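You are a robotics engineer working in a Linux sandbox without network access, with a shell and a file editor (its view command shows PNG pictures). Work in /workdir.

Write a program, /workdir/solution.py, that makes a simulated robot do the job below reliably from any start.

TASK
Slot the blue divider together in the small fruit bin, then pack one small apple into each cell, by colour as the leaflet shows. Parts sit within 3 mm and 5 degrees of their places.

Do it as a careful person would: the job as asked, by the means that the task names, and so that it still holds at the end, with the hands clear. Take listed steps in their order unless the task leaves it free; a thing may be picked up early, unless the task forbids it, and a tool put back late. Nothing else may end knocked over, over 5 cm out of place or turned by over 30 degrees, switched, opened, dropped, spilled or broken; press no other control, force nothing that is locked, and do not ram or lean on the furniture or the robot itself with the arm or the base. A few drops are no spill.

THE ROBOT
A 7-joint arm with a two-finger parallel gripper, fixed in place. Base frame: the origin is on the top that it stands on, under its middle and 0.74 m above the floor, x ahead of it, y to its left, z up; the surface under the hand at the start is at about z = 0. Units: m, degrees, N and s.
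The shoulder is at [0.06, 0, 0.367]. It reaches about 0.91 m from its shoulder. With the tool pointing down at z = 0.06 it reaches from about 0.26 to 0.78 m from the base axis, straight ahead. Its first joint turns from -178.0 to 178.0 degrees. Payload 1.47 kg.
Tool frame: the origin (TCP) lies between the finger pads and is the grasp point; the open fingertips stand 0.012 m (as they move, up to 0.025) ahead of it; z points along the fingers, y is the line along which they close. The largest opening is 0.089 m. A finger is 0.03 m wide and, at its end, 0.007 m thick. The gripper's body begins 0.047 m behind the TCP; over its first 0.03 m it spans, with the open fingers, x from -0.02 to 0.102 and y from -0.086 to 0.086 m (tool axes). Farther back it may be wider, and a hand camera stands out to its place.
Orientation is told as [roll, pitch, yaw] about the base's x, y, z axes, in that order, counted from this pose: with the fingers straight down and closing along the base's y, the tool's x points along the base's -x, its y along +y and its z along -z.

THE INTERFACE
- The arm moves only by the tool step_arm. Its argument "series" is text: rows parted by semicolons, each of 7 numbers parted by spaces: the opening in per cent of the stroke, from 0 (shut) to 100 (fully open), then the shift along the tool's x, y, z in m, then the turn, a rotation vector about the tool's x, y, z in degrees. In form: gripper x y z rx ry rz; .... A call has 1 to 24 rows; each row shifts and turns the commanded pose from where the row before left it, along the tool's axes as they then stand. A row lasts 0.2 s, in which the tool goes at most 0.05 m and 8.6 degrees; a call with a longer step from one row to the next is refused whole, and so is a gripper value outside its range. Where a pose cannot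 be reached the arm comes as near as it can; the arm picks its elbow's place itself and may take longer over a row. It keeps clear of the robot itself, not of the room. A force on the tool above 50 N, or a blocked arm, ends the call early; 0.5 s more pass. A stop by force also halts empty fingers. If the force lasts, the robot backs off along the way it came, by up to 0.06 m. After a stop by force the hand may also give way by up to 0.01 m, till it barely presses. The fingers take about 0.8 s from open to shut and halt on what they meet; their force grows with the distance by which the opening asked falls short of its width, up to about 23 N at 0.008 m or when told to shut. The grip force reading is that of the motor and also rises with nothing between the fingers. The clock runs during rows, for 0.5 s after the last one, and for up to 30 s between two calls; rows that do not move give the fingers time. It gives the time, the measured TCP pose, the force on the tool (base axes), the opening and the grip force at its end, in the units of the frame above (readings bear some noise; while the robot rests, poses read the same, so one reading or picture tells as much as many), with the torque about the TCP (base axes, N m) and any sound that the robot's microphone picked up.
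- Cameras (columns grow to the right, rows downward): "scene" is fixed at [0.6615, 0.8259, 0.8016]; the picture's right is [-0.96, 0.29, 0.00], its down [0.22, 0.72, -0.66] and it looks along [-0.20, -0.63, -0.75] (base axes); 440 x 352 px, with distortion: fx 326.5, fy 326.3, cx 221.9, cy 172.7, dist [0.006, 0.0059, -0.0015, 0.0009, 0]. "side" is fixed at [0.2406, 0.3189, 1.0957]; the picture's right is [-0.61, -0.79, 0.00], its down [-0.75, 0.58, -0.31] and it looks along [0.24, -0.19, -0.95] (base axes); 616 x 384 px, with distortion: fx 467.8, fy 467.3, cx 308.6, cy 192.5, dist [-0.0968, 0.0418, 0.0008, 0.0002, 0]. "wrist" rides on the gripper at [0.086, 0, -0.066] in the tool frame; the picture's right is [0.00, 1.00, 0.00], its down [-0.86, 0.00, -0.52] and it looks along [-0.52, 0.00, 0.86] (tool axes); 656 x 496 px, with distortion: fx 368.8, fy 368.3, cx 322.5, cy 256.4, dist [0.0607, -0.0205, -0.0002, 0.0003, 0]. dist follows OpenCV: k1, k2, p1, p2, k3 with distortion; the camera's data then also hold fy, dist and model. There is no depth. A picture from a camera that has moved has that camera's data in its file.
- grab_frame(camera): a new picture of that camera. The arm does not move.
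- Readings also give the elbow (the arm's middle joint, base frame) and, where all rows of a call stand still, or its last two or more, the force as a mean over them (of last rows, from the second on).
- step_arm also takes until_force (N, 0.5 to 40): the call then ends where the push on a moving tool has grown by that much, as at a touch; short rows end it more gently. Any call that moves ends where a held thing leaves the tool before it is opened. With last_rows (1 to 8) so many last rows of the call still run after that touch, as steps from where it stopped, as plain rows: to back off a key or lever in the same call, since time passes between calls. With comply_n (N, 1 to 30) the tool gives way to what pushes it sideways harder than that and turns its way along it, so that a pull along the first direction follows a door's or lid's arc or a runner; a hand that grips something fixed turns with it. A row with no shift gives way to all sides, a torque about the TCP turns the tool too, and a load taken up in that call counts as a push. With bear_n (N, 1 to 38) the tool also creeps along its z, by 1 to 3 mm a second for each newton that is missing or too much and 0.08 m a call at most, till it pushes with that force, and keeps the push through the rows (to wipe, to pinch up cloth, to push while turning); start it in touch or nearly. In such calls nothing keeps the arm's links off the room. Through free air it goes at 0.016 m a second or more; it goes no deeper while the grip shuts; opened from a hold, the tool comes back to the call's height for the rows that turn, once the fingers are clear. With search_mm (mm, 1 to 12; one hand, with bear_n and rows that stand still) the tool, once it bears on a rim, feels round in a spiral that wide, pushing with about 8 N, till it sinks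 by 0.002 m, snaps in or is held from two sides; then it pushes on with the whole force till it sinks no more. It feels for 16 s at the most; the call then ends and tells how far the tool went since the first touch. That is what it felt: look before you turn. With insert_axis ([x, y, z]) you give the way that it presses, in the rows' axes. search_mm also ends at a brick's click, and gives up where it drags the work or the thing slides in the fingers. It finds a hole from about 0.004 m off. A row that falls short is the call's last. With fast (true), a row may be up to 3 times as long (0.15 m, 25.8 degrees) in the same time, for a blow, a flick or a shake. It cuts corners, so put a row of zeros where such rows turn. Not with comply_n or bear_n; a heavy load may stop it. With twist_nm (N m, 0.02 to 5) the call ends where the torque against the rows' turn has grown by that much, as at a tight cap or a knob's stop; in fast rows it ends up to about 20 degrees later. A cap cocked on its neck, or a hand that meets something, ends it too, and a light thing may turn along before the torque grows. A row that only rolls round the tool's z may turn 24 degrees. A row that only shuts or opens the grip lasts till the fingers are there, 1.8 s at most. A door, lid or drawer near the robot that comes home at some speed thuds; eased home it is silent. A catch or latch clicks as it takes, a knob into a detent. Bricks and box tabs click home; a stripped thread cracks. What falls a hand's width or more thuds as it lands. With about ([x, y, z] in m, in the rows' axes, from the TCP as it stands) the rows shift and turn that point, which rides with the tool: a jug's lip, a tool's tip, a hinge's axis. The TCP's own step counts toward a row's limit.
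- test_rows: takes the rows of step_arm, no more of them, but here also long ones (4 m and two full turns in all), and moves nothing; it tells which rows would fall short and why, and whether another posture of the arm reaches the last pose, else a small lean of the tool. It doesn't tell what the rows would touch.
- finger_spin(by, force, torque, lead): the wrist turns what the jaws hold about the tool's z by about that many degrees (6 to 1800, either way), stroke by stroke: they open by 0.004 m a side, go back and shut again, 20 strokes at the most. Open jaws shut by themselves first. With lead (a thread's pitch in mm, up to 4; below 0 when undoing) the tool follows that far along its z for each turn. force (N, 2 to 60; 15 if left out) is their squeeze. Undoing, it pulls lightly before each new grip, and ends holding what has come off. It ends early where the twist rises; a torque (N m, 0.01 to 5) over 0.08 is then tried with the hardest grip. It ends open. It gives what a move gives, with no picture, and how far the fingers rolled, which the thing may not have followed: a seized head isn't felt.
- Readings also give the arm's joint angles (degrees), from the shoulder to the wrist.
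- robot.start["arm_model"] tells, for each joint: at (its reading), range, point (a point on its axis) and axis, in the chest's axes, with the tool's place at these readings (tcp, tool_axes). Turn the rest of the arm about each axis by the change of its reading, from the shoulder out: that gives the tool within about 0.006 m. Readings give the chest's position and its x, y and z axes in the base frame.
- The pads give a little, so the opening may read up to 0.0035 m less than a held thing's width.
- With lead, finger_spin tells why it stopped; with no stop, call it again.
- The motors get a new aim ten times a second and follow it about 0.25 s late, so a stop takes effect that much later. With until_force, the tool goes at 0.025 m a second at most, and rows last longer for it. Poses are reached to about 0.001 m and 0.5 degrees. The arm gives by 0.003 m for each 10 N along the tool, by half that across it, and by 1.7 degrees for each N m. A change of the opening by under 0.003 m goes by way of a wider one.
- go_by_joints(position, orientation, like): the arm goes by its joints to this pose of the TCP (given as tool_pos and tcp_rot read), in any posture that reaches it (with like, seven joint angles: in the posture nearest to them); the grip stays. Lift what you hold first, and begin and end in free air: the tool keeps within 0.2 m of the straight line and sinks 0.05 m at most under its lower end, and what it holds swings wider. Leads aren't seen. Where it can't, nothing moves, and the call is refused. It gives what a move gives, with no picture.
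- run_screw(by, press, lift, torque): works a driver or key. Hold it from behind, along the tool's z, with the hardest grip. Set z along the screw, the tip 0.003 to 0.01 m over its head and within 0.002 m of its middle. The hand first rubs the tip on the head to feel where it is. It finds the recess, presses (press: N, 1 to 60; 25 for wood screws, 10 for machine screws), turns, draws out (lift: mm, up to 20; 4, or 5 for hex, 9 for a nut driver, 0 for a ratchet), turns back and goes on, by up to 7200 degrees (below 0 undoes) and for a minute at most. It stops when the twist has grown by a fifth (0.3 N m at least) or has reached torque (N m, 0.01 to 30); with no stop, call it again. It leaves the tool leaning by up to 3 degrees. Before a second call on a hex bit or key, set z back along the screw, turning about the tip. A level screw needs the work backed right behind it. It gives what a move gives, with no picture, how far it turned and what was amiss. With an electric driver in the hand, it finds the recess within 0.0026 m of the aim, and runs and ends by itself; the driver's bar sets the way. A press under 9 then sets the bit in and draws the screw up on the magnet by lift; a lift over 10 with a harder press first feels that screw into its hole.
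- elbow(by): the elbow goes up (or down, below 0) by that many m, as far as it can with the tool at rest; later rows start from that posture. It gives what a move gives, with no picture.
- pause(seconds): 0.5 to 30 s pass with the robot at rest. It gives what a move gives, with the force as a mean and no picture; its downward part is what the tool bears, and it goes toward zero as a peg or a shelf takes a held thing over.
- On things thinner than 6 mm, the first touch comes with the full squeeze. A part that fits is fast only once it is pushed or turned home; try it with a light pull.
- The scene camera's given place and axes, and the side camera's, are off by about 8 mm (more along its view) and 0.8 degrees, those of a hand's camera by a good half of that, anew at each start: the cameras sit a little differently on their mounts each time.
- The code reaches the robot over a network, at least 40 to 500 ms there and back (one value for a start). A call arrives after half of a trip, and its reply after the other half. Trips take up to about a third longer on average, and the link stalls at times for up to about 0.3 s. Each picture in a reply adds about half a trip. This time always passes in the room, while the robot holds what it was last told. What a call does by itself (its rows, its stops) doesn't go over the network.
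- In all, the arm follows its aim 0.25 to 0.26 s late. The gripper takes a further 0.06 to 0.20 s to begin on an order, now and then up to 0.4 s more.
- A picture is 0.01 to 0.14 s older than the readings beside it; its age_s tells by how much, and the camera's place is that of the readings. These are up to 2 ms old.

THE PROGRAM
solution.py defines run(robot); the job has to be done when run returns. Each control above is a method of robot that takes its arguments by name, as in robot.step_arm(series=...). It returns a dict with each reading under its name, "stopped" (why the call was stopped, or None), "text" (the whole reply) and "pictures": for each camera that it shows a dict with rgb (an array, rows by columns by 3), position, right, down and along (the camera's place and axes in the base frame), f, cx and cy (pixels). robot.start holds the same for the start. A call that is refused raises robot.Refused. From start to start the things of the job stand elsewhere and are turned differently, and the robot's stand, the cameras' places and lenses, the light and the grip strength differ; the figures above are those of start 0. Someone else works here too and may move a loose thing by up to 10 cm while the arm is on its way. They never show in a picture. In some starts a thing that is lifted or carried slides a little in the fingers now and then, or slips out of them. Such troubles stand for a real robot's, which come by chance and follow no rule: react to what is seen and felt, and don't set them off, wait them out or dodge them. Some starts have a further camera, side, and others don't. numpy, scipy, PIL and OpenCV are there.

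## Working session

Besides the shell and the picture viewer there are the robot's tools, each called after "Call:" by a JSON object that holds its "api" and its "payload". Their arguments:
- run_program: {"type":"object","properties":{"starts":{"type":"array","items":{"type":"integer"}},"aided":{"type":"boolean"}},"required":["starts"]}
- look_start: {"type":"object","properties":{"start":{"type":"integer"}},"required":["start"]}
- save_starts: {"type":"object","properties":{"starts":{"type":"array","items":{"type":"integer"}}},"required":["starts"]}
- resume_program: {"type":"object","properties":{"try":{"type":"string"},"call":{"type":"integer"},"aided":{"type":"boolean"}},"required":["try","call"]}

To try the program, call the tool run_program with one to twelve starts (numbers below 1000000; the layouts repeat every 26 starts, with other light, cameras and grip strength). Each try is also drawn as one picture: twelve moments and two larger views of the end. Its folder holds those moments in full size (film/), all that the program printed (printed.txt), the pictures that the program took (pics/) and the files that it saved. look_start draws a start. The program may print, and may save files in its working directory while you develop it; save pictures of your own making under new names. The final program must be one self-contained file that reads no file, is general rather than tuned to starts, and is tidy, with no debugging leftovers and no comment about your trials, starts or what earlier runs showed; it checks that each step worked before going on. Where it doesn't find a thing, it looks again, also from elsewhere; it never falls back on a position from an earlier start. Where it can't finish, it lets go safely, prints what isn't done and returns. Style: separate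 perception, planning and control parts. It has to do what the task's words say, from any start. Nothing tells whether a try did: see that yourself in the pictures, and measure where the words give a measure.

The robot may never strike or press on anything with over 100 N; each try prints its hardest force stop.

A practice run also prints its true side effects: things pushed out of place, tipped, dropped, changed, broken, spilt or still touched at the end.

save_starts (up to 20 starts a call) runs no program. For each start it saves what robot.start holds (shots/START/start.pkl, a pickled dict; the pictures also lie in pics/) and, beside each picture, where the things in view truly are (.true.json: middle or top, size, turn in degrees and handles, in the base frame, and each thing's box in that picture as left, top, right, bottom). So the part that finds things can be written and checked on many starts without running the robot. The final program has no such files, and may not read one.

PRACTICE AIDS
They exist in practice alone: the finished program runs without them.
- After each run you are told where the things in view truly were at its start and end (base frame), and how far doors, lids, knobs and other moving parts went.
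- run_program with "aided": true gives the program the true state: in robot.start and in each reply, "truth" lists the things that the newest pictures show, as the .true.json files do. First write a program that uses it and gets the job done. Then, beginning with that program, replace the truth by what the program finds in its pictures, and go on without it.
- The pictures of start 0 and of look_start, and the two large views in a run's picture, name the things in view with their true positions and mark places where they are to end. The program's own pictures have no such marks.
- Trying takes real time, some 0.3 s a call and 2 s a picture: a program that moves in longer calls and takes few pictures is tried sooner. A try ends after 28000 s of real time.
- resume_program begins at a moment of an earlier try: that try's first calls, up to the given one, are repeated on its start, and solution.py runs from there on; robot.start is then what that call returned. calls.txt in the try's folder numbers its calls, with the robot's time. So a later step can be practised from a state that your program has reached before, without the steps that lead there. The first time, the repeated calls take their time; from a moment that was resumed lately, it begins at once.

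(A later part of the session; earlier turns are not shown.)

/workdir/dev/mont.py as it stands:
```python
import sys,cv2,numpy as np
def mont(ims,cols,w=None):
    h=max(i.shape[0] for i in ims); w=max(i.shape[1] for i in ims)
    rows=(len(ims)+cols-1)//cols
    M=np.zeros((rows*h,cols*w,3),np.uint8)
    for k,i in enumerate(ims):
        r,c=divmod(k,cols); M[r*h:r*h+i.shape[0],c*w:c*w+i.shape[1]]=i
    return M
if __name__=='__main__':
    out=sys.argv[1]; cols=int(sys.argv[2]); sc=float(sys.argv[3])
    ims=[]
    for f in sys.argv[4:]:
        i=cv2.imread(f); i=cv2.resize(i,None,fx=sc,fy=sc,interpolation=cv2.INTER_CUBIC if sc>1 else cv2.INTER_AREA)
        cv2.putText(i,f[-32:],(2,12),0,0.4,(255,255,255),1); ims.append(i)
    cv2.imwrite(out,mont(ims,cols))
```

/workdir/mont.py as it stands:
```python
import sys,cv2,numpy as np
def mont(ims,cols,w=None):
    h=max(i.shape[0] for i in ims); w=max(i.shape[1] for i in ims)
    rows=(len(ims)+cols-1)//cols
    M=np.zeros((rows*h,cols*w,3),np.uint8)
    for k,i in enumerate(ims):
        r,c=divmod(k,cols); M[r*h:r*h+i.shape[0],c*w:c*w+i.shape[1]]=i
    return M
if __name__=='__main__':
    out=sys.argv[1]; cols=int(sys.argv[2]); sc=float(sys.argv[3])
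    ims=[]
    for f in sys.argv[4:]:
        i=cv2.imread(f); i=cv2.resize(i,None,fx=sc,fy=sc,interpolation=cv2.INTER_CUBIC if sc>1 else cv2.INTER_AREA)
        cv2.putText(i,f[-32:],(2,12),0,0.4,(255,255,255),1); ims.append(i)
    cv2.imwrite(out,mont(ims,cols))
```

```bash
cd /workdir && sed -n 294,424p src/40_job.py
```

```text
        def nearest_first(apples):
            places = [apple.middle for apple in apples if apple.colour == colour]
            return sorted(places, key=lambda place: level_distance(place, self.bin.p))

        def measure(place):
            for _ in range(3):
                self.forget_apple_at(place)
                seen = self.loose_apples(self.look_at(place, 0.2))
                wanted = [apple for apple in seen if apple.colour == colour]
                if not wanted:
                    return None
                apple = min(wanted, key=lambda apple: level_distance(apple.middle, place))
                if level_distance(apple.middle, place) < 0.025:
                    return apple, [other for other in self.sightings if other is not apple]
                place = apple.middle
            return None

        return self.locate("a %s apple" % colour, nearest_first(self.sightings),
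                           lambda view: nearest_first(self.loose_apples(view)), measure)


class Job:
    """The steps of the job, each checked before the next."""

    def __init__(self, robot):
        self.arm = Arm(robot)
        self.planner = Planner(robot.start)
        self.scout = Scout(robot, self.arm, self.planner)
        self.centred = {}         # by cell: where its apple lay when it was found to be in the middle
        self.last_holds = {}      # by cell: how its apple was held when it was let go
        self.left = ["reading the leaflet", "the divider", "packing the apples"]

    def do(self):
        plan, order = self.scout.survey()
        self.left.pop(0)
        self.build_divider()
        self.left.pop(0)
        self.pack_apples(plan, order)
        self.left.pop(0)

    def attempt(self, step, *arguments):
        """Runs a step and gives its result; after a setback that is None, with the hand empty and clear."""
        try:
            return step(*arguments)
        except Setback as setback:
            note("SETBACK", setback)
            print("Looking again, because %s." % setback)
            self.let_go()
            return None

    # ---- holding things ----------------------------------------------------------------

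    def approach(self, grasp):
        self.planner.tried.append(grasp.pose)
        self.arm.opening = grasp.opening
        self.scout.travel(grasp.high)
        self.arm.settle(grasp.near)

    def pick_up(self, thing, grasp, points, least_width, most_width):
        """Shuts the fingers and, if what they hold is as wide as it should be, lifts it."""
        self.arm.grip(0)
        if not least_width < self.arm.width < most_width:
            note("width", self.arm.width)
            self.arm.grip(grasp.opening)
            raise Setback("the fingers missed the %s" % thing)
        in_hand = grasp.in_hand.shifted(-grasp.pose.local(self.arm.pose.p) * [1, 0, 1])
        self.scout.load = Load(in_hand, in_hand.apply(points), least_width, grasp)
        note("gripped", thing, self.arm.width, in_hand.p * 1000, "polar", to_polar(grasp.pose))
        self.scout.look()  # DEV
        legs = zip(map(self.arm.aim.shifted, grasp.lift), (0.005, 0.005, 0.02))
        self.arm.follow(self.arm.path(*legs))
        self.scout.look()  # DEV

    def holding(self):
        return self.scout.load is not None and self.arm.width > self.scout.load.least_width

    def release(self, opening):
        self.arm.grip(opening)
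        self.scout.load = None
        self.arm.follow(self.arm.path((self.arm.aim.shifted(0.04 * UP), 0.008), (self.arm.aim.shifted(0.1 * UP), 0.02)))

    def lift_clear(self):
        self.arm.send(self.arm.path((self.arm.pose.at_height(max(self.arm.pose.p[2], TRAVEL_HEIGHT)), 0.01)))

    def let_go(self):
        """Puts what is held back where it came from, or else down where it is, and lifts the hand clear."""
        self.lift_clear()
        if self.holding():
            grasp = self.scout.load.grasp
            with contextlib.suppress(Setback):
                self.scout.travel(grasp.pose.shifted(grasp.lift[-1]))
            origin = self.arm.aim.at_height(grasp.pose.p[2])
            with contextlib.suppress(Setback):
                self.arm.feel(4, (origin.shifted(0.02 * UP), 0.005), (origin.shifted(-0.005 * UP), 0.0015))
            self.arm.grip(self.arm.width + 0.01)
            self.lift_clear()
        self.scout.load = None

    def withdraw(self):
        """Leaves the hand empty and high up in the open air."""
        self.let_go()
        self.scout.travel(ready_pose(self.arm.pose))

    def carry_to(self, placing):
        """Carries the load to over its place in the bin; gives the tool's pose for setting it there."""
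        for _ in range(3):
            goal = placing()
            self.scout.travel(goal.shifted(0.11 * UP))
            if not self.holding():
                raise Setback("it slipped out of the fingers")
            if bin_is_there(self.scout.look(), self.scout.bin):
                return goal
            note("BIN NOT THERE")
            before = self.scout.bin
            self.scout.inspect_bin()
            if level_distance(before.p, self.scout.bin.p) < 0.002:
                break
        goal = placing()
        self.scout.travel(goal.shifted(0.11 * UP))
        return goal

    def drag(self, first, last):
        """Presses the shut fingertips lightly on a thing's top and draws them from the first pose to the last."""
        self.arm.opening = 0
        self.scout.travel(first.at_height(TRAVEL_HEIGHT))
        self.arm.settle(first.shifted(0.05 * UP))
        if self.arm.feel(2.5, (first.shifted(0.008 * UP), 0.005), (first.shifted(-0.012 * UP), 0.001)):
            note("!! DRAG", self.arm.error_from(first) * [1e3, 1e3, 1e3, 1, 1, 1], last.p - first.p, round(wrap(last.heading - first.heading)), to_polar(first))
            self.arm.send(self.arm.path((last.at_height(self.arm.aim.p[2]), 0.002)),
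                          bear_n=3, insert_axis=(-UP @ first.R).round(4).tolist())
            note("  dragged", self.arm.error_from(last) * [1e3, 1e3, 1e3, 1, 1, 1])
```

```bash
cd /workdir && cat dev/drop4.py; for s in 260004 260007 260013; do echo == $s; grep -E "DROP|DRAG|stray fit|touched|gripped|SETBACK|laid|Stopped" runs/052_start$s/log.txt | cut -c1-190 | tail -40; done
```

```text
# ---- dev harness: let go of each slot's strip once on purpose, to practise the recovery; no apples ----
_plan = {"done": set()}
_travel = Scout.travel
_take = Job.take_racked_strip


def _take_racked(self, strip, slot):
    _take(self, strip, slot)
    n = len(self.scout.filled_slots)
    if n not in _plan["done"]:
        _plan["done"].add(n); _plan["armed"] = _plan["shares"][n]


def _drop_travel(self, goal):
    if self.load and _plan.get("armed"):
        share, _plan["armed"] = _plan["armed"], False
        poses = self.planner.route(self.arm.aim, goal, round(self.arm.width, 3), self.load.points)
        self.arm.follow(poses[:max(1, int(round(share * len(poses))))])
        note("!! DROP at", self.arm.pose.p, "share", round(share, 2), "slot", len(self.filled_slots))
        self.arm.grip(self.arm.width + 0.012)
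        self.arm.grip(0)
        raise Setback("dropped")
    _travel(self, goal)


Scout.travel, Job.take_racked_strip = _drop_travel, _take_racked
Job.pack_apples = lambda self, plan, order: self.scout.inspect_bin()
_run2 = run


def run(robot):
    rng = np.random.default_rng(int(abs(robot.start["pictures"]["scene"]["position"][0]) * 1e6) + 1)
    _plan["shares"] = rng.uniform(0.15, 1.0, 4)
    _run2(robot)
== 260004
[70 120s] gripped strip 0.0398 [110.3258   0.      22.5622] polar [   3.4773    0.603     0.0174 -117.0499   -0.0557   -0.0285]
[79 138s] laid [ 0.7041  2.4046 -1.0628  0.1     0.0001  0.1548] 0.0398
[95 162s]   stray fit long [0.4095 0.1391 0.0579] -12.2 pitch -0.0 roll 89.9 [0.1978 0.3679 1.39  ] [0.1381 0.257 ] [1.0, 1.0, 1.0]
[101 177s] gripped strip 0.0034 [-1.2983  0.     20.3619] polar [ 19.992    0.3689   0.0812  32.1801  46.4585 -29.2994]
[154 273s] gripped strip 0.0028 [-0.9413  0.     20.6444] polar [20.1577  0.7505  0.0504 78.5039  1.5944 -7.8395]
[158 280s] !! DROP at [0.426  0.0434 0.1581] share 0.99 slot 1
[160 283s] SETBACK dropped
[178 316s] gripped strip 0.0031 [ 1.5913  0.     21.4953] polar [17.1146  0.5958  0.0506 75.5752  0.      0.    ]
[182 323s] !! DROP at [0.4495 0.0887 0.151 ] share 0.66 slot 2
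[184 326s] SETBACK dropped
[197 342s]   stray fit short [0.4335 0.0809 0.0589] 0.2 pitch -16.3 roll -169.8 [0.0031 0.2621 0.7422] [0.2243 3.0648] [0.95, 0.97, 0.96]
[203 354s] gripped strip 0.0028 [ 0.3145  0.     20.2127] polar [ 11.8624   0.3758   0.0785  10.1355   6.849  -18.1192]
[293 500s]   stray fit short [0.3687 0.0591 0.0481] 32.9 pitch -8.8 roll -179.4 [ 0.      0.6356 81.1845] [1.0652 3.7982] [0.99, 0.98, 0.99]
[299 513s] gripped strip 0.0027 [-0.453   0.     21.0917] polar [ 10.573    0.3114   0.0685 -22.3371   3.9349  -7.9765]
[387 652s]   stray fit short [0.3696 0.0579 0.0413] 32.9 pitch -4.2 roll 178.4 [0.     0.0923 0.8901] [0.3308 3.7141] [1.0, 1.0, 0.3]
[393 664s] gripped strip 0.003 [ 0.4084  0.     20.4043] polar [ 10.5829   0.3133   0.062  157.7241   0.134   -4.5214]
[476 802s]   stray fit short [0.3701 0.0584 0.0412] 32.7 pitch -4.7 roll -179.0 [ 0.      0.3775 82.1252] [0.1862 4.0039] [1.0, 1.0, 1.0]
[482 815s] gripped strip 0.0084 [ 1.3189  0.     21.5191] polar [ 12.8865   0.3092   0.0596 -19.0588 -16.3104 -10.7181]
[486 821s] SETBACK the arm stopped: stopped in row 1: the held thing left the tool; the commanded pose is now the measured one
[522 876s]   stray fit short [0.3774 0.0512 0.0416] 32.6 pitch -4.6 roll 179.3 [ 0.      0.0264 79.8862] [0.2219 3.6514] [1.0, 1.0, 1.0]
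[529 890s] gripped strip 0.0068 [-1.1203  0.     20.6224] polar [  7.379    0.3244   0.061  -25.8182  14.9026   2.0357]
[635 1068s] gripped strip 0.0027 [-1.4416  0.     19.7838] polar [19.3271  0.7012  0.0506 77.751   0.      0.    ]
[674 1137s] SETBACK the strip did not enter its grooves
[713 1205s]   stray fit short [0.3682 0.0586 0.0776] 33.9 pitch -4.0 roll -20.8 [ 0.      0.0035 74.2074] [1.7975 3.6654] [0.89, 0.92, 0.88]
[719 1227s] gripped strip 0.003 [-0.6458  0.      1.4244] polar [ 10.7582   0.3136   0.0783 -23.0934   1.5761  -3.6963]
[729 1241s] laid [  1.7154  -0.8254 -27.1275   0.2996   0.3004   0.1467] 0.0027
[743 1262s]   stray fit short [0.4115 0.1393 0.0763] -11.0 pitch -0.0 roll 0.2 [ 0.2412  0.5084 37.2007] [0.1773 0.283 ] [1.01, 1.0, 1.01]
[750 1276s] gripped strip 0.0027 [-1.0642  0.     20.0484] polar [21.6039  0.3781  0.097  32.6499  0.1355 -0.1231]
[836 1415s]   stray fit short [0.3713 0.058  0.0412] 33.8 pitch -4.4 roll -179.4 [0.     0.0178 0.4835] [0.1652 3.8556] [1.0, 0.32, 1.0]
[842 1428s] gripped strip 0.0027 [-0.2203  0.     21.2581] polar [ 10.4098   0.3153   0.0619 156.5668   2.2955  -3.8473]
[932 1576s]   stray fit short [0.3677 0.0631 0.0434] 34.0 pitch -4.4 roll 22.7 [0.     0.3201 2.5301] [0.1994 4.0099] [1.0, 1.0, 1.0]
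[938 1589s] gripped strip 0.0076 [-1.3233  0.     20.6613] polar [ 10.6915   0.3145   0.0636 -24.0352  17.9158   3.0766]
[991 1675s]   stray fit short [0.4158 0.084  0.0244] -54.3 pitch 0.0 roll 177.6 [ 0.3607  0.9917 13.8143] [0.091  3.6129] [1.0, 1.01]
[995 1697s] !! DRAG [ -0.5949   0.088  -18.6251   0.       0.       0.0871] [ 0.0097  0.007  -0.    ] 0 [13.2781  0.3656  0.0506 67.591   0.      0.    ]
[1009 1717s]   stray fit short [0.4331 0.0964 0.0063] -54.3 pitch 0.0 roll 90.4 [ 0.208   0.452  17.0955] [0.1444 0.2616] [1.0, 1.06, 1.0]
[1009 1717s] SETBACK no way to get at the strip was found
[1020 1740s]   stray fit short [0.4338 0.0964 0.0082] -54.2 pitch -0.5 roll 92.1 [0.     0.0611 0.6286] [0.1747 0.3896] [0.98, 0.76]
[1020 1740s] SETBACK no way to get at the strip was found
[1031 1766s]   stray fit short [0.4332 0.0965 0.0065] -54.3 pitch -0.1 roll 90.4 [ 0.2676  0.5432 11.9205] [0.1422 0.2915] [1.0, 1.03, 1.0]
[1031 1766s] SETBACK no way to get at the strip was found
== 260007
[36 56s] gripped strip 0.0027 [-0.0846  0.     20.8735] polar [88.32    0.3048  0.0506 25.1349  0.      0.    ]
[40 64s] !! DROP at [0.2896 0.2956 0.1525] share 0.7 slot 0
[42 66s] SETBACK dropped
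[57 82s]   stray fit long [0.2887 0.2622 0.0404] 34.2 pitch 13.7 roll 100.4 [0.207  0.4385 1.2296] [0.1708 0.2557] [1.0, 1.0, 1.0]
[63 104s] gripped strip 0.0396 [-0.7121 -0.     13.0879] polar [48.769   0.3508  0.0525 14.608   3.4791 13.349 ]
[72 118s] laid [-0.0438 -0.1164 -0.6785  0.1    -0.0002 -0.1921] 0.0396
[86 136s]   stray fit long [0.2674 0.3522 0.0573] 46.8 pitch 0.1 roll 90.2 [0.2064 0.4321 1.0839] [0.1524 0.2972] [1.0, 1.0, 1.0]
[91 148s] gripped strip 0.0035 [ 0.041  0.    20.845] polar [ 57.6551   0.406    0.0806  10.8881  54.2534 -10.3681]
[144 233s] gripped strip 0.0027 [ 0.1719  0.     19.3357] polar [103.7584   0.3646   0.0507  40.6      0.       0.    ]
[148 239s] !! DROP at [0.1818 0.384  0.1485] share 0.52 slot 1
[150 242s] SETBACK dropped
[163 257s]   stray fit long [0.1495 0.4013 0.0203] 36.9 pitch 8.1 roll 89.1 [0.1528 0.3544 1.1104] [0.1349 0.2263] [1.0, 1.0, 1.0]
[169 272s] gripped strip 0.0397 [54.0653 -0.     18.5865] polar [82.7109  0.3726  0.0437 45.8278  5.8005  5.6352]
[179 287s] laid [-0.0198 -0.4763 -4.9254 -0.0001 -0.1    -0.0918] 0.0397
[197 308s]   stray fit long [0.4558 0.204  0.0576] -133.3 pitch 0.0 roll 90.4 [0.2578 0.5743 7.8055] [0.1434 0.3351] [1.01, 1.0, 1.0]
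[204 320s] gripped strip 0.0048 [19.7106  0.     21.1854] polar [ 27.8136   0.4227   0.0837 -18.8977 -47.6398 -16.3185]
[258 408s] gripped strip 0.0028 [ 0.1135  0.     19.8088] polar [77.0177  0.2846  0.05   14.213   0.      0.    ]
[262 415s] !! DROP at [0.2855 0.2948 0.1536] share 0.76 slot 2
[264 418s] SETBACK dropped
[281 436s]   stray fit short [0.3061 0.3567 0.0829] -97.1 pitch 7.9 roll -42.3 [0.     0.     7.5312] [1.0416 5.295 ] [0.25, 0.17, 0.48]
[281 436s]   stray fit short [0.2741 0.3185 0.0125] -93.9 pitch 0.4 roll 131.5 [ 0.      0.     13.4021] [0.1631 4.0779] [0.3, 0.17, 0.62]
[281 436s]   stray fit short [0.292  0.3704 0.0445] -93.8 pitch 0.1 roll 0.3 [0. 0. 0.] [0.1091 0.2371] [0.24, 0.12, 0.51]
[289 449s]   stray fit short [0.2861 0.276  0.0449] -93.7 pitch -0.1 roll -0.1 [0.     0.     3.2813] [0.1547 2.9385] [0.31, 0.55, 0.57]
[289 449s]   stray fit short [0.2918 0.3606 0.0447] -93.7 pitch 0.2 roll -179.0 [0. 0. 0.] [0.1475 2.4272] [0.27, 0.55, 0.56]
[289 449s]   stray fit short [0.2921 0.3642 0.0446] -93.7 pitch 0.2 roll 1.0 [0. 0. 0.] [0.1423 3.6329] [0.25, 0.54, 0.55]
[296 467s] gripped strip 0.0029 [-0.1502  0.     20.136 ] polar [95.5141  0.3275  0.0507 32.6218  0.      0.    ]
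[390 595s]   stray fit short [0.2866 0.2773 0.0446] 86.3 pitch 0.3 roll 177.5 [0.     0.     0.2573] [0.189 4.286] [0.53, 0.54, 0.56]
[390 595s]   stray fit short [0.2958 0.2829 0.0802] 86.2 pitch -0.2 roll -149.9 [0.     0.     2.6312] [0.205  3.2675] [0.46, 0.46, 0.17]
[390 595s]   stray fit short [0.296  0.3003 0.0779] 85.3 pitch -2.3 roll 30.2 [0.     0.     0.2059] [0.2458 1.7352] [0.21, 0.46, 0.14]
== 260013
[39 66s] gripped strip 0.0028 [ 0.1153  0.     21.2188] polar [-13.9894   0.6028   0.0507  68.8301   0.       0.    ]
[43 72s] !! DROP at [ 0.5744 -0.1724  0.1476] share 0.23 slot 0
[45 76s] SETBACK dropped
[58 94s]   stray fit long [ 0.6228 -0.1659  0.0195] -82.8 pitch 0.1 roll 113.0 [0.1185 0.3343 0.8353] [0.166 0.286] [1.0, 1.0, 1.0]
[62 112s] touched [ 0.1015 -0.2567 -6.1139 -0.0005  0.0737 -0.3108]
[65 115s] gripped strip 0.0028 [-111.5083    0.       12.0241] polar [-25.5195   0.6405   0.0242  57.2879  -8.0291  12.6705]
[74 131s] laid [-0.2753  2.4581 -6.4556  0.2001  0.3908  0.0867] 0.0028
[90 154s]   stray fit long [ 0.2997 -0.3033  0.0577] 124.2 pitch -0.1 roll 90.0 [0.1267 0.3743 0.8528] [0.1617 0.3751] [1.0, 1.0, 1.0]
[95 169s] gripped strip 0.0035 [ 0.0119  0.     20.5031] polar [-49.7168   0.3878   0.0811   5.9974 -54.6738   5.8311]
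[138 248s] gripped strip 0.003 [-0.2615  0.     20.1923] polar [-10.8817   0.7047   0.0507  72.3577   0.       0.    ]
[142 254s] !! DROP at [ 0.693  -0.1758  0.1467] share 0.17 slot 1
[144 257s] SETBACK dropped
[157 274s]   stray fit long [ 0.6693 -0.1692  0.0262] 99.3 pitch -0.0 roll 89.4 [0.1712 0.341  0.8988] [0.1335 0.2664] [1.0, 1.0, 1.0]
[163 293s] gripped strip 0.0398 [-111.7934   -0.       16.0738] polar [-23.9595   0.6865   0.0419  56.7174   0.0187   0.0122]
[173 308s] laid [-0.465   0.0447 -7.194  -0.2    -0.0001  0.0324] 0.0398
[189 331s]   stray fit long [ 0.4828 -0.154   0.0578] -46.2 pitch -0.0 roll 90.5 [0.1233 0.3134 1.2434] [0.145  0.2762] [1.0, 1.0, 1.0]
[194 344s] gripped strip 0.0042 [18.7897  0.     21.1795] polar [-20.2101   0.427    0.0839  25.9691  45.4035 -22.1171]
[207 366s] SETBACK it slipped out of the fingers
[222 385s]   stray fit long [ 0.3635 -0.269   0.052 ] 175.3 pitch -12.3 roll -178.8 [  0.5586  34.2587 110.5005] [0.3099 3.4204] [1.0, 0.61]
[222 385s]   stray fit long [ 0.3635 -0.269   0.052 ] 175.3 pitch -12.3 roll -178.8 [  0.5586  34.2587 110.5005] [0.3099 3.4204] [1.0, 0.61]
[222 385s]   stray fit long [ 0.3635 -0.269   0.052 ] 175.3 pitch -12.3 roll -178.8 [  0.5586  34.2587 110.5005] [0.3099 3.4204] [1.0, 0.61]
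[234 405s]   stray fit long [ 0.3642 -0.2687  0.0523] 175.2 pitch -12.7 roll 0.7 [  0.2434   3.4868 177.1862] [0.1556 3.6261] [0.35, 1.0, 1.0]
[234 405s]   stray fit long [ 0.3642 -0.2687  0.0523] 175.2 pitch -12.7 roll 0.7 [  0.2434   3.4868 177.1862] [0.1556 3.6261] [0.35, 1.0, 1.0]
[234 405s]   stray fit long [ 0.3642 -0.2687  0.0523] 175.2 pitch -12.7 roll 0.7 [  0.2434   3.4868 177.1862] [0.1556 3.6261] [0.35, 1.0, 1.0]
```

```bash
cd /workdir && ls runs/052_start260013 runs/052_start260013/pics | head -20; cat show.py; ls runs/052_start260013/pics | sed -n '40,80p' | grep png | tr '\n' ' '; sed -n '/\[194 /,$p' runs/052_start260013/log.txt | cut -c1-200 | head -40
```

```text
runs/052_start260013:
calls.txt
film
film.png
log.txt
pics
printed.txt
solution.py

runs/052_start260013/pics:
000_scene.json
000_scene.png
000_side.json
000_side.png
000_wrist.json
000_wrist.png
006_wrist.json
006_wrist.png
012_wrist.json
012_wrist.png
"""show.py cols scale run:call,call ..."""
import sys,subprocess
from lib import picfile
fs=[picfile(a.split(':')[0],int(c)) for a in sys.argv[3:] for c in a.split(':')[1].split(',')]
subprocess.run(['python3','/workdir/mont.py','/tmp/m.png',sys.argv[1],sys.argv[2]]+fs)
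065_wrist.png 068_wrist.png 073_wrist.png 081_wrist.png 083_wrist.png 086_wrist.png 088_wrist.png 098_wrist.png 103_wrist.png 105_wrist.png 108_wrist.png 112_wrist.png 116_wrist.png 119_wrist.png 122_wrist.png 124_wrist.png 135_wrist.png 151_wrist.png 155_wrist.png 162_wrist.png 165_wrist.png [194 344s] gripped strip 0.0042 [18.7897  0.     21.1795] polar [-20.2101   0.427    0.0839  25.9691  45.4035 -22.1171]
[195 344s]   truth in hand [ 0.0207 -0.002   0.0338] tilt 61
[202 357s] on rim [ -0.2081  -0.4117 -16.9125  -0.0002   0.2      0.1234]
[207 366s] SETBACK it slipped out of the fingers
[208 367s]   STOP stopped in row 1: the held thing left the tool; the commanded pose is now the measured one
[209 368s]   joints [ 8.1742 -0.6418 -8.2002  0.5001 -5.6215 -1.4507  4.2413]
[210 368s] bin moved [0.3089 0.3771 0.    ] -0.01
[211 370s]   joints [ 13.286   -0.6985 -12.764    0.1206  -7.5238  -1.8341   5.8536]
[212 370s] strips []
[213 373s]   joints [ 24.679    0.5893 -25.5679  -0.5517   2.2279   1.0525  -1.7322]
[216 376s] strips []
[217 378s]   joints [ 3.2587 -0.2842 -3.0216  0.3443 -0.9959 -0.5684  1.0004]
[219 382s]   joints [-5.5363  0.0818  5.2992 -0.3693  1.0976  0.388  -1.0834]
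[221 385s]   joints [ 2.1379  0.1234 -2.6313 -0.0651  1.1539  0.3035 -0.9387]
[222 385s] strips []
[222 385s] strips []
[222 385s] strips []
[222 385s] strips []
[222 385s]   known [0.85, 1.0]
[222 385s]   stray fit long [ 0.3635 -0.269   0.052 ] 175.3 pitch -12.3 roll -178.8 [  0.5586  34.2587 110.5005] [0.3099 3.4204] [1.0, 0.61]
[222 385s]   known [0.85, 1.0]
[222 385s]   stray fit long [ 0.3635 -0.269   0.052 ] 175.3 pitch -12.3 roll -178.8 [  0.5586  34.2587 110.5005] [0.3099 3.4204] [1.0, 0.61]
[222 385s]   known [0.85, 1.0]
[222 385s]   stray fit long [ 0.3635 -0.269   0.052 ] 175.3 pitch -12.3 roll -178.8 [  0.5586  34.2587 110.5005] [0.3099 3.4204] [1.0, 0.61]
[223 390s]   joints [-2.4798 -0.0302  7.2473  0.5386 -5.5722 -0.8694  1.791 ]
[224 390s] strips [('short', array([ 0.7007, -0.1394,  0.0297]), 96.7, 10), ('short', array([ 0.5905, -0.1536,  0.03  ]), -83.8, 0)]
[225 393s]   joints [-2.5533  0.496   4.3272 -0.645  -2.4919  0.1449  1.3907]
[226 393s] strips [('short', array([ 0.7007, -0.1395,  0.0297]), 96.7, 11), ('short', array([ 0.5901, -0.1535,  0.03  ]), 96.2, 0)]
[227 397s]   joints [ 5.8425 -0.2119 -5.7313  0.3963  0.1346 -0.3187 -0.0169]
[228 397s] strips []
[229 398s]   joints [ 10.0079   0.1813 -10.0509  -0.1093   0.2797   0.0876  -0.3413]
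[231 401s]   joints [-2.6649  0.0039  2.3992 -0.0741  0.6984  0.0707 -0.6123]
[233 405s]   joints [ 15.6871   0.5817 -16.5905  -0.4944   2.4428   1.3058  -1.7579]
[234 405s] strips []
[234 405s] strips []
[234 405s] strips []
[234 405s] strips []
[234 405s]   known [0.85, 0.83, 0.79]
[234 405s]   stray fit long [ 0.3642 -0.2687  0.0523] 175.2 pitch -12.7 roll 0.7 [  0.2434   3.4868 177.1862] [0.1556 3.6261] [0.35, 1.0, 1.0]
[234 405s]   known [0.85, 0.83, 0.79]
```

```bash
cd /workdir && grep -n "^def \|^class " src/10_see.py && sed -n '/^def blue_patches/,/^def stray_place/p' src/10_see.py
```

```text
11:def colour_mask(rgb, colour):
32:class View:
108:def sample(image, pixels):
113:def blobs(mask, least_area):
121:def find_edges(view, channel, pixels, normals, reach, least_step):
137:def main_axis(points):
141:class Outline:
174:def spot_bin(view):
193:def align_on_bin(view, bin_pose):
208:def rim_edges(view, pose, reach):
236:def rim_errors(view, pose, edges):
241:def rim_is_matched(view, pose, edges):
246:def bin_is_there(view, pose):
253:def fit_bin(view, guess):
268:def calibrate_on_bin(views, guess):
296:def saturation(rgb):
300:def sheet_samples():
312:class LeafletMatch:
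332:def spot_leaflet(view, around, reach):
351:def sheet_colour(view, leaflet, place, radius):
359:def read_leaflet(view, leaflet):
369:def behind_leaflet(view, leaflet, points):
379:def leaflet_part(view, leaflet):
386:def spot_colour(view, colour, z, keep):
400:def blue_outline(view, pixels, hidden):
411:def blue_patches(view, hidden):
419:def notch_contrast(view, strip):
429:def fit_strip(outlines, kind, pose_of, guesses, scales):
446:def find_standing_strips(view, floor):
471:def stray_outline(view, known, slack, bin_pose, leaflet, keep):
490:def stray_place(outline):
497:def seen_share(outline, strip):
504:def fit_stray_strip(outlines, kind):
528:def strip_is_there(view, strip):
544:def strip_is_gone(view, strip):
551:def slot_is_filled(view, bin_pose, slot):
563:def chroma(rgb):
568:def cone(axis, half_angle, count=72):
576:def fit_cone(rays, axis, half_angle):
584:def fit_ball(view, colour, middle):
609:def best_loop(gains, stiffness):
623:def trace_ball(view, axis, half_angle):
634:def measure_apple(view, colour, guess, finely=False):
657:def apple_is_there(view, apple):
663:def cell_is_empty(view, bin_pose, cell):
669:def find_apples(view, z):
695:def stands_out(view, apple):
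def blue_patches(view, hidden):
    """The blue patches outside the hidden part. A strip's shaded parts are only bluish, as the tray may be."""
    tray = cv2.erode((view.mask("purple") > view.mask("blue")).astype(np.uint8), np.ones((13, 13)))
    mask = view.mask("blue") | (view.mask("bluish") > cv2.dilate(tray, np.ones((51, 51))))
    closed = cv2.morphologyEx((mask > hidden).astype(np.uint8), cv2.MORPH_CLOSE, np.ones((5, 5)))
    return [pixels for pixels in blobs(closed, 200) if sample(view.mask("blue"), pixels).mean() > 0.4]


def notch_contrast(view, strip):
    """By what share the blue is weaker where the strip's notches should be than beside them."""
    x, edge = NOTCHES[strip.kind]
    along = (x * SIDES[:, None] + np.linspace(-0.009, 0.009, 19)).ravel()
    pixels = view.project(strip.pose.apply(grid(along, [0], edge * np.array([0.016, 0.0175, 0.019]))))
    blue = sample(view.rgb[..., 2] - view.rgb[..., 0], pixels).reshape(2, 19, 3).mean(-1)
    beside = np.minimum(blue[:, :3].mean(1), blue[:, -3:].mean(1))
    return float(np.mean([1 - row[5:14].min() / level for row, level in zip(blue, beside) if level > 15] or 0))


def fit_strip(outlines, kind, pose_of, guesses, scales):
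    """The strip that fits the outlines best, with its pose given by some numbers; and its two kinds of error."""
    def errors(v, measures=(Outline.errors, Outline.border_errors)):
        pose = pose_of(v)
        return np.concatenate([measure(outline, pose.apply(corners)) / outline.view.pixels_per_metre(pose.p)
                               for outline in outlines for measure in measures])

    def refine(guess, loss):
        return least_squares(lambda v: np.append(errors(v), 3e-5 * (v - guess) / scales), guess,
                             loss=loss, f_scale=0.0005, x_scale=scales, max_nfev=40)

    corners = strip_corners(kind)
    fit = min((refine(refine(guess, "soft_l1").x, "cauchy") for guess in guesses), key=lambda fit: fit.cost)
    return StripFit(Strip(kind, pose_of(fit.x)),
                    np.abs(errors(fit.x, [Outline.errors])), np.abs(errors(fit.x, [Outline.border_errors])))


def find_standing_strips(view, floor):
    """The strips that stand apart on their edges at the height floor. One end may be hidden."""
    def pose_of(v):
        return upright(v[0], v[1], floor + STRIP_HEIGHT / 2, v[2]) @ rolled(v[3], -STRIP_HEIGHT / 2)

    strips = []
    for pixels in blue_patches(view, view.plate):
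        points = view.on_level(pixels[::3], floor + 0.75 * STRIP_HEIGHT)
        along = main_axis(points)
        if not 0.14 < np.ptp(points @ along) < 0.33 or not view.inside(pixels, 2).all():
            continue
        outlines = [blue_outline(view, pixels, view.plate)]
        guesses = [np.array([*points.mean(0)[:2], bearing(along), lean]) for lean in (-6, 6)]
        long, short = (fit_strip(outlines, kind, pose_of, guesses, [0.001, 0.001, 0.5, 2]) for kind in STRIP_LENGTH)
        if outlines[0].known.all():
            strip, errors, _ = min(long, short, key=lambda fit: fit.errors.max())
        else:
            strip, errors, _ = long if notch_contrast(view, long.strip) > 0.15 else short
        DBG.append((strip, errors.max(), notch_contrast(view, long[0]), outlines[0].known.all()))  # DEV
        _, aside, above = strip.pose.local(view.camera.p)
        if errors.max() < 0.005 and abs(roll_of(strip.pose)) < 20 and abs(aside) < 0.6 * above:
            strips.append(strip)
    return strips


def stray_outline(view, known, slack, bin_pose, leaflet, keep):
    """The outline of the blue at the places kept that is not within slack of the known strips; or None."""
    def pixels_of(points):
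        return np.round(view.project(points.reshape(-1, 3))).astype(np.int32)

    covered = (view.plate | leaflet_part(view, leaflet)).astype(np.uint8)
    for strip in known:
        slab = strip.pose.apply(strip_face(strip.kind)[:, None] * 1.03 + grid([0], slack * SIDES, [0]))
        cv2.fillConvexPoly(covered, cv2.convexHull(pixels_of(slab)), 1)
    patches = [pixels for pixels in blue_patches(view, covered) if keep(view.on_level(pixels.mean(0), BIN_RIM / 2)[0])]
    if not patches:
        return None
    rim = np.array([[-1, -1], [-1, 1], [1, 1], [1, -1]])
    cv2.fillPoly(covered, [pixels_of(bin_pose.apply(np.column_stack([rim * half, [BIN_RIM] * 4])))
                           for half in (BIN_INNER, BIN_OUTER)], 1)
    large = [pixels for pixels in patches if len(pixels) > 0.12 * len(patches[0])]
    return blue_outline(view, np.vstack(large), covered)


def stray_place(outline):
```

```bash
cd /workdir && sed -n 140,172p src/10_see.py; sed -n 400,410p src/10_see.py; sed -n 490,561p src/10_see.py; ls runs/052_start260013/pics | grep png | tail -32 | tr '\n' ' '; python3 show.py 3 0.7 052_start260013:199,210,212,217,219,221 2>&1 | tail -2; cat lib.py
```

```text
class Outline:
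    """The outline of a patch of pixels, to be compared with that of a convex shape.

    Where the patch meets the picture's border or a hidden part, the shape may go on.
    """

    def __init__(self, view, pixels, hidden, grow=0.0):
        self.view = view
        angles = np.arange(72) * np.pi / 36
        self.directions = np.column_stack([np.cos(angles), np.sin(angles)])
        seen = view.inside(pixels, 2) & (sample(cv2.dilate(hidden.astype(np.uint8), np.ones((9, 9))), pixels) == 0)
        extent = pixels @ self.directions.T
        self.extent = extent.max(0) + grow
        self.extremes = pixels[extent.argmax(0)]
        self.known = extent[~seen].max(0, initial=-np.inf) < self.extent - 6
        border = np.vstack([pixels[seen][::1 + seen.sum() // 100], self.extremes[:1]])
        self.border = view.unbent(view.camera.p + view.rays(border))

    def errors(self, corners):
        """By how many pixels the shape reaches past the patch, in each direction."""
        over = (self.view.project(corners) @ self.directions.T).max(0) - self.extent
        return np.where(self.known, over, np.minimum(over, 0))

    def border_errors(self, corners):
        """By how many pixels some of the patch's pixels lie outside the shape."""
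        shape = self.view.unbent(corners)
        hull = shape[cv2.convexHull(shape.astype(np.float32), returnPoints=False)[:, 0]]
        normals = unit((np.roll(hull, -1, 0) - hull)[:, ::-1] * [1, -1])
        return ((self.border[:, None] - hull) * normals).sum(-1).max(1)


# ---- the bin -------------------------------------------------------------------------
def blue_outline(view, pixels, hidden):
    """A blue patch's outline, its border found to a part of a pixel."""
    patch = np.zeros(view.rgb.shape[:2], np.uint8)
    patch[pixels[:, 1].astype(int), pixels[:, 0].astype(int)] = 1
    border = np.vstack(cv2.findContours(patch, cv2.RETR_EXTERNAL, cv2.CHAIN_APPROX_NONE)[0])[:, 0].astype(float)
    soft = cv2.GaussianBlur(patch.astype(np.float32), (0, 0), 1.5)
    normals = -unit(np.column_stack([sample(np.gradient(soft, axis=a), border) for a in (1, 0)]) + 1e-9)
    edges, clear = find_edges(view, view.rgb[..., 2] - view.rgb[..., 0], border, normals, 2.5, 20)
    return Outline(view, np.where(clear[:, None], edges, border), hidden)


def stray_place(outline):
    """The rough middle and heading of the strip that an outline may show."""
    ends = outline.view.on_level(outline.extremes, BIN_RIM / 2)
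    along = main_axis(ends)
    return upright(*(ends[(ends @ along).argmin()] + ends[(ends @ along).argmax()]) / 2, bearing(along))


def seen_share(outline, strip):
    """The share of the strip's length that the outline spans."""
    corners = outline.view.project(strip.pose.apply(strip_corners(strip.kind)))
    along = main_axis(corners)
    return float(np.ptp(outline.extremes @ along) / np.ptp(corners @ along))


def fit_stray_strip(outlines, kind):
    """The strip, in any pose, that the outlines from several views show; or None.

    Its frame is so chosen that its top edge leans or lies towards -y.
    """
    def pose_of(v):
        return Pose(v[:3], turn("z", v[3]) @ turn("y", v[4]) @ turn("x", v[5]))

    note("  known", [round(float(outline.known.mean()), 2) for outline in outlines])
    if len(outlines) < 2:
        return None
    rough = stray_place(outlines[0])
    guesses = [np.array([*rough.p, rough.heading, 0, roll]) for roll in (30, 90, 150)]
    strip, errors, border_errors = fit_strip(outlines, kind, pose_of, guesses, [0.001, 0.001, 0.002, 0.5, 1, 3])
    note("  stray fit", kind, strip.pose.p, round(strip.pose.heading, 1), "pitch", round(-57.3 * strip.pose.R[2, 0], 1), "roll", round(roll_of(strip.pose), 1), np.percentile(errors, [50, 80, 100]) * 1000, np.percentile(border_errors, [50, 80]) * 1000, [round(seen_share(outline, strip), 2) for outline in outlines])
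    placed_lengthwise = any(outline.known.mean() > 0.3 or seen_share(outline, strip) > 0.85 for outline in outlines)
    matched = np.percentile(errors, 80) < 0.002 and np.median(border_errors) < 0.002
    if not (placed_lengthwise and matched and -0.003 < strip.pose.p[2] < 0.1):
        return None
    pose = max((strip.pose @ rolled(over) for over in (0, 180)),
               key=lambda pose: sum(notch_contrast(outline.view, Strip(kind, pose)) for outline in outlines))
    return Strip(kind, pose @ upright(0, 0, 0, 180 * (roll_of(pose) < 0)), True)


def strip_is_there(view, strip):
    """Whether a close view shows the strip's top edge where it is thought to be, and its far end if in sight."""
    def edge(along, across):
        return strip.pose.apply(grid(near_side * np.array(along), across, [STRIP_HEIGHT / 2]))

    near_side = np.sign(strip.pose.local(view.camera.p)[0])
    for past_end in (-0.012, 0.008):
        pixels = view.project(edge([-STRIP_LENGTH[strip.kind] / 2 - past_end], np.linspace(-0.005, 0.005, 11)))
        if view.inside(pixels, 2).all() and not sample(view.plate, pixels).any():
            if sample(view.mask("bluish"), pixels).any() != (past_end < 0):
                return False
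    shares = [view.share("blue", edge(np.linspace(0, 0.075, 30), [across])) or 0.0
              for across in (-0.007, -0.002, 0, 0.002, 0.007)]
    return max(shares[1:4]) > 0.8 and min(shares[::4]) < 0.3


def strip_is_gone(view, strip):
    """Whether the view shows the strip's place, but not the strip, however it may lean."""
    shares = [view.share("bluish", strip.pose.apply(grid(np.linspace(-0.1, 0.1, 21), [aside], [STRIP_HEIGHT / 4])))
              for aside in np.linspace(-0.009, 0.009, 7)]
    return None not in shares and max(shares) < 0.2


def slot_is_filled(view, bin_pose, slot):
    """Whether a strip's top edge shows as a blue line against the orange all along the slot."""
    half = STRIP_LENGTH[slot.kind] / 2 - 0.006
    along = np.concatenate([np.linspace(a, b, 20) for a, b in ((-half, -0.06), (-0.03, 0.03), (0.06, half))])
    across = [-0.007, -0.002, -0.001, 0, 0.001, 0.002, 0.007]
    pixels = view.project((bin_pose @ slot.pose).apply(grid(along, across, [STRIP_HEIGHT / 2])))
    blue = (sample(view.rgb[..., 2] - view.rgb[..., 0], pixels) > 0).reshape(3, 20, 7)
    return (blue[..., 1:-1].any(-1) & ~blue[..., ::6].all(-1)).mean(1).min() > 0.7


# ---- the apples ----------------------------------------------------------------------
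277_wrist.png 279_wrist.png 281_wrist.png 282_scene.png 284_wrist.png 286_wrist.png 287_side.png 289_wrist.png 291_wrist.png 293_wrist.png 295_wrist.png 297_wrist.png 302_wrist.png 306_wrist.png 308_wrist.png 314_wrist.png 319_wrist.png 321_wrist.png 323_wrist.png 329_wrist.png 331_wrist.png 335_wrist.png 337_wrist.png 339_wrist.png 341_wrist.png 343_wrist.png 346_wrist.png 350_wrist.png 352_wrist.png 354_wrist.png 356_wrist.png 360_wrist.png """offline helpers"""
import glob,json,cv2,numpy as np,pickle
np.set_printoptions(precision=4,suppress=True,linewidth=200)
src="".join(open(f).read() for f in sorted(glob.glob('/workdir/src/[0-8]*.py')))
def note(*a): print(*a)
exec(compile(src,'sol','exec'),globals())
def pic(run,n,cam='wrist'):
    f=glob.glob(f'/workdir/runs/{run}*/pics/{n:03d}_{cam}.png')[0]
    d=json.load(open(f[:-3]+'json')); d['rgb']=cv2.imread(f)[...,::-1].copy(); return d
def start(s): return pickle.load(open(f'/workdir/shots/{s}/start.pkl','rb'))
def picfile(run,call):
    d=glob.glob(f'/workdir/runs/{run}')[0]
    g=[int(l.split()[0]) for l in open(d+'/calls.txt') if 'grab_frame' in l]
    fs=sorted([f for f in glob.glob(d+'/pics/*.png') if '/000_' not in f],key=lambda f:int(f.split('/')[-1].split('_')[0]))
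    g=g[len(g)-len(fs):]
    return fs[max(i for i,c in enumerate(g) if c<=call)]
def shot(run,call):
    f=picfile(run,call); d=json.load(open(f[:-3]+'json')); d['rgb']=cv2.imread(f)[...,::-1].copy(); return d
def mount_of(run):
    l=[l for l in open(f'/workdir/runs/{run}/log.txt') if '] bin [' in l][0]
    import re; p=re.findall(r'\[([^\[\]]*)\]',l); h=float(l.split(']')[2].split('[')[0])
    return upright(*np.array(p[1].split(),float),h), np.array(p[2].split(),float)
def view(run,call): return View(shot(run,call),mount_of(run)[1])
```

```bash
cd /workdir && python3 show.py 3 0.7 052_start260013:195,206,212,217,219,222 && cp /tmp/m.png /tmp/m13.png; python3 show.py 3 0.7 052_start260007:266,274,278,281,388,390 && cp /tmp/m.png /tmp/m07.png;  python3 show.py 3 0.7 052_start260004:186,197,293,387,938,1009 && cp /tmp/m.png /tmp/m04.png
```

```text
(no output)
```

View /tmp/m13.png

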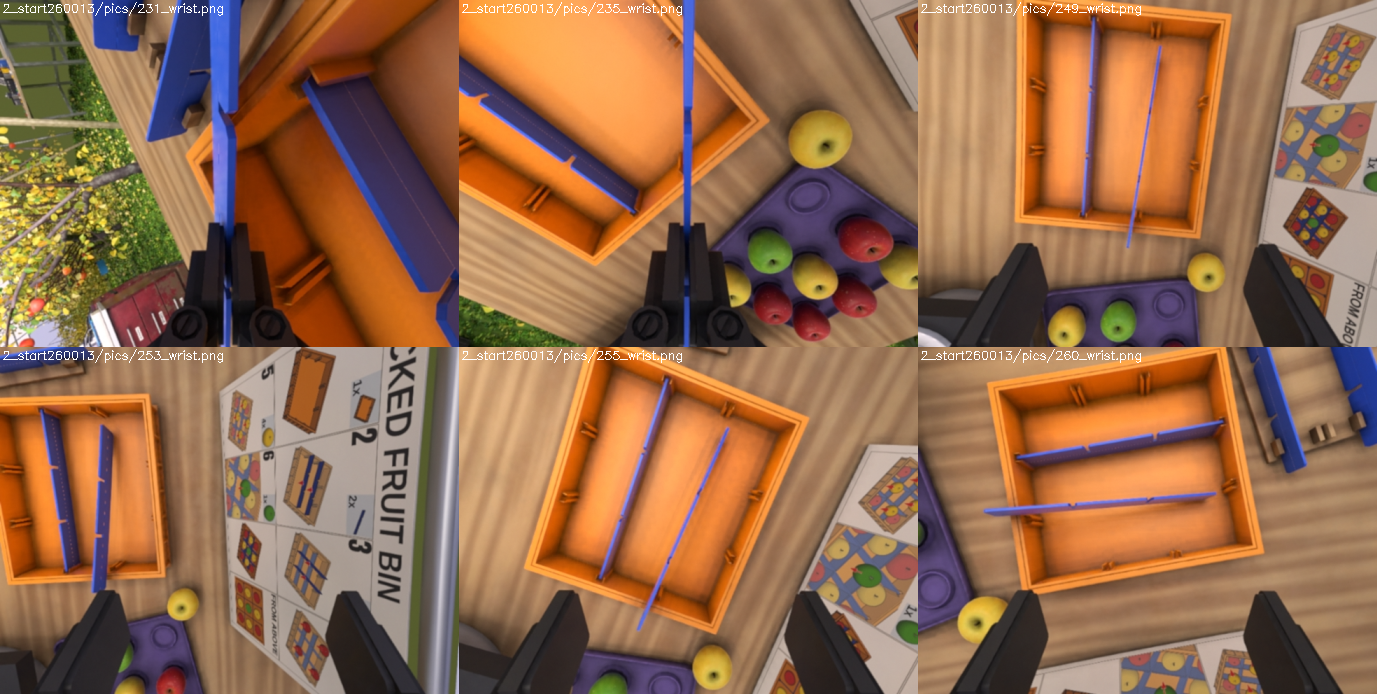

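View /tmp/m07.png

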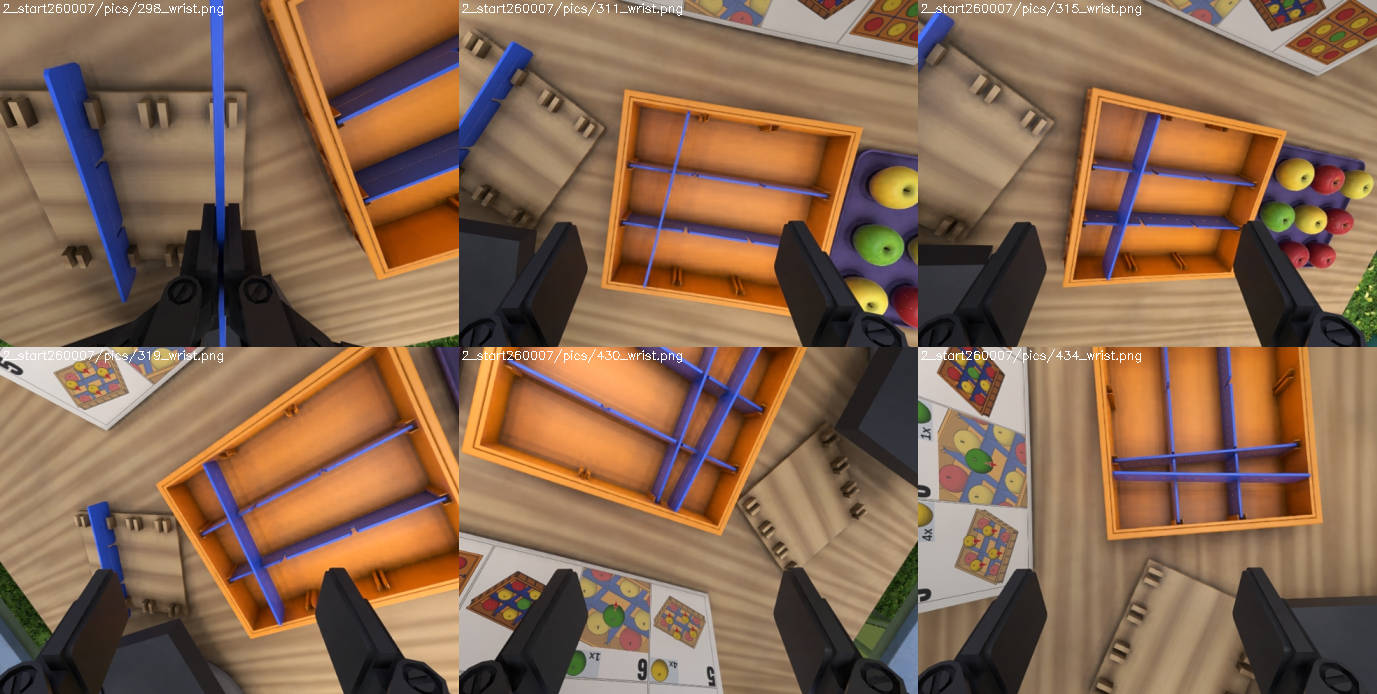

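View /tmp/m04.png

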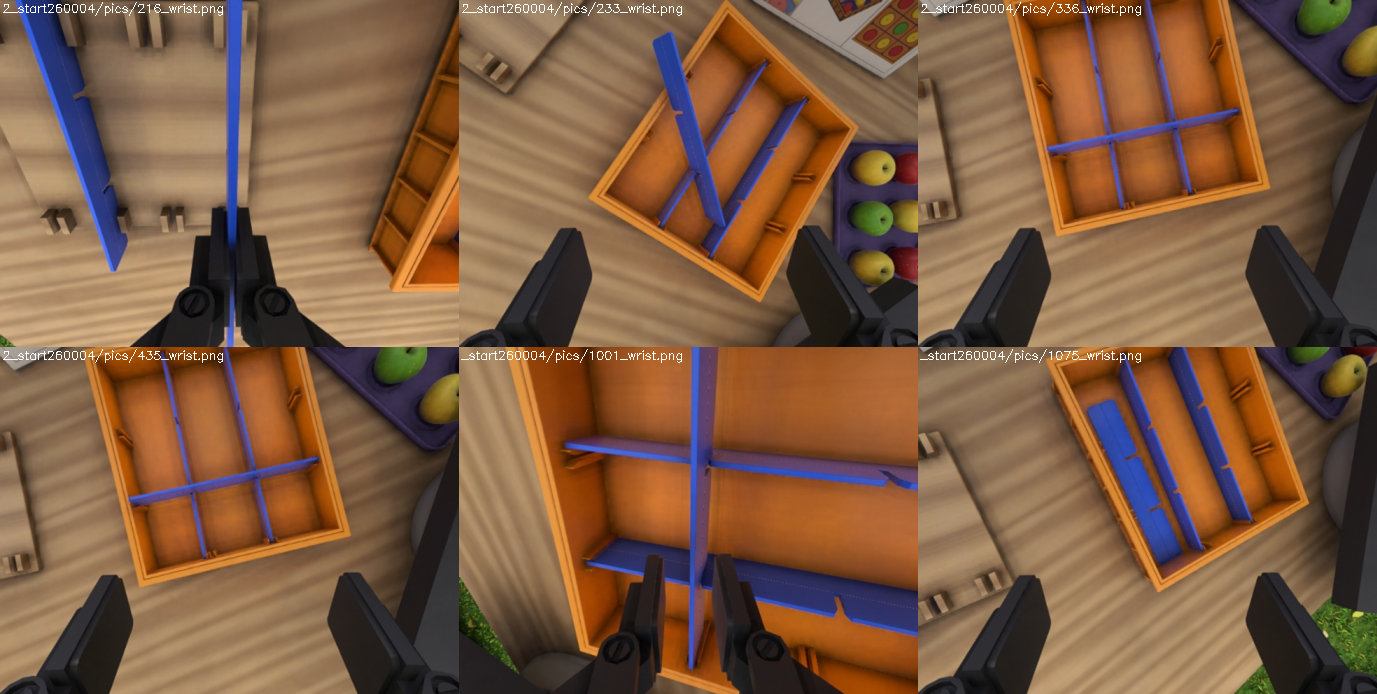

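```bash
cd /workdir && grep -E "pressed|inserted|truth|THREADING|bin moved \[ *-?[0-9]*[1-9]\." runs/052_start260004/log.txt | cut -c1-160 | sed -n 1,60p; python3 show.py 2 1.0 052_start260004:150,387,389,938
```

```text
[47 75s]   truth in hand [-0.0013 -0.0002  0.0211] tilt 0
[49 79s]   truth in hand [-0.001  -0.      0.0213] tilt 0
[102 177s]   truth in hand [-0.0018 -0.0012  0.0305] tilt 59
[104 181s]   truth in hand [-0.0019  0.0002  0.0301] tilt 55
[106 185s]   truth in hand [-0.0019 -0.0001  0.0304] tilt 0
[117 202s]   truth in hand [-0.003   0.0001  0.0191] tilt 0
[135 237s] inserted [-0.3692 -0.1209  1.0827  0.1     0.1     0.043 ]
[136 237s]   truth in hand [-0.003  -0.0005  0.0192] tilt 0
[143 252s] pressed 0.0 -0.5
[155 273s]   truth in hand [-0.0014 -0.0007  0.0204] tilt 8
[157 277s]   truth in hand [-0.0016  0.0001  0.0204] tilt 8
[166 295s] pressed 0.0 -0.3
[179 316s]   truth in hand [ 0.0005 -0.0002  0.0214] tilt 0
[181 319s]   truth in hand [ 0.0013 -0.0005  0.0213] tilt 0
[204 354s]   truth in hand [-0.0002 -0.0001  0.02  ] tilt 19
[206 358s]   truth in hand [-0.0052  0.0003  0.0354] tilt 20
[208 361s]   truth in hand [-0.0054 -0.0002  0.0355] tilt 1
[220 378s]   truth in hand [-0.0043  0.0007  0.018 ] tilt 0
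[240 418s] inserted [  0.0734   0.2063 -17.9665   0.1005   0.2998  -0.1759]
[241 418s]   truth in hand [-0.0043  0.0002  0.0181] tilt 0
[250 436s] pressed 0.0 16.1
[255 444s] pressed -0.085 7.1
[259 451s] pressed 0.085 22.8
[263 457s] pressed 0.0 15.9
[271 469s] pressed 0.0 15.8
[275 475s] pressed -0.085 7.8
[280 483s] pressed 0.085 16.7
[284 489s] pressed 0.0 15.8
[300 513s]   truth in hand [-0.0013  0.0005  0.0281] tilt 5
[302 517s]   truth in hand [-0.002  -0.0002  0.0275] tilt 5
[304 520s]   truth in hand [-0.0013 -0.0003  0.0277] tilt 4
[316 538s]   truth in hand [-0.002   0.0003  0.0195] tilt 0
[331 566s] inserted [ -0.2695  -0.4771 -17.9875   0.0999   0.3      0.0341]
[332 566s]   truth in hand [-0.0019  0.0002  0.02  ] tilt 1
[341 584s] pressed 0.0 16.1
[345 590s] pressed -0.085 20.2
[349 597s] pressed 0.085 16.2
[353 603s] pressed 0.0 15.7
[361 615s] pressed 0.0 15.9
[365 622s] pressed -0.085 8.5
[370 630s] pressed 0.085 16.3
[374 636s] pressed 0.0 15.9
[394 664s]   truth in hand [0.0009 0.0002 0.0207] tilt 5
[396 668s]   truth in hand [0.0008 0.0004 0.0204] tilt 5
[398 674s]   truth in hand [ 0.0005 -0.0004  0.0205] tilt 0
[410 693s]   truth in hand [ 0.0007 -0.0002  0.0193] tilt 0
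[424 720s] inserted [ -0.0895  -0.5192 -18.5749   0.      -0.1      0.0194]
[425 720s]   truth in hand [0.     0.0004 0.0199] tilt 0
[434 739s] pressed 0.0 16.0
[438 746s] pressed -0.085 7.0
[442 753s] pressed 0.085 22.4
[446 759s] pressed 0.0 16.0
[454 771s] pressed 0.0 15.9
[458 778s] pressed -0.085 8.1
[463 786s] pressed 0.085 16.6
[467 792s] pressed 0.0 15.9
[483 815s]   truth in hand [ 0.0008 -0.0023  0.0207] tilt 6
[494 836s] pressed 0.0 16.2
[498 842s] pressed -0.085 7.7
[503 851s] pressed 0.085 16.2
```

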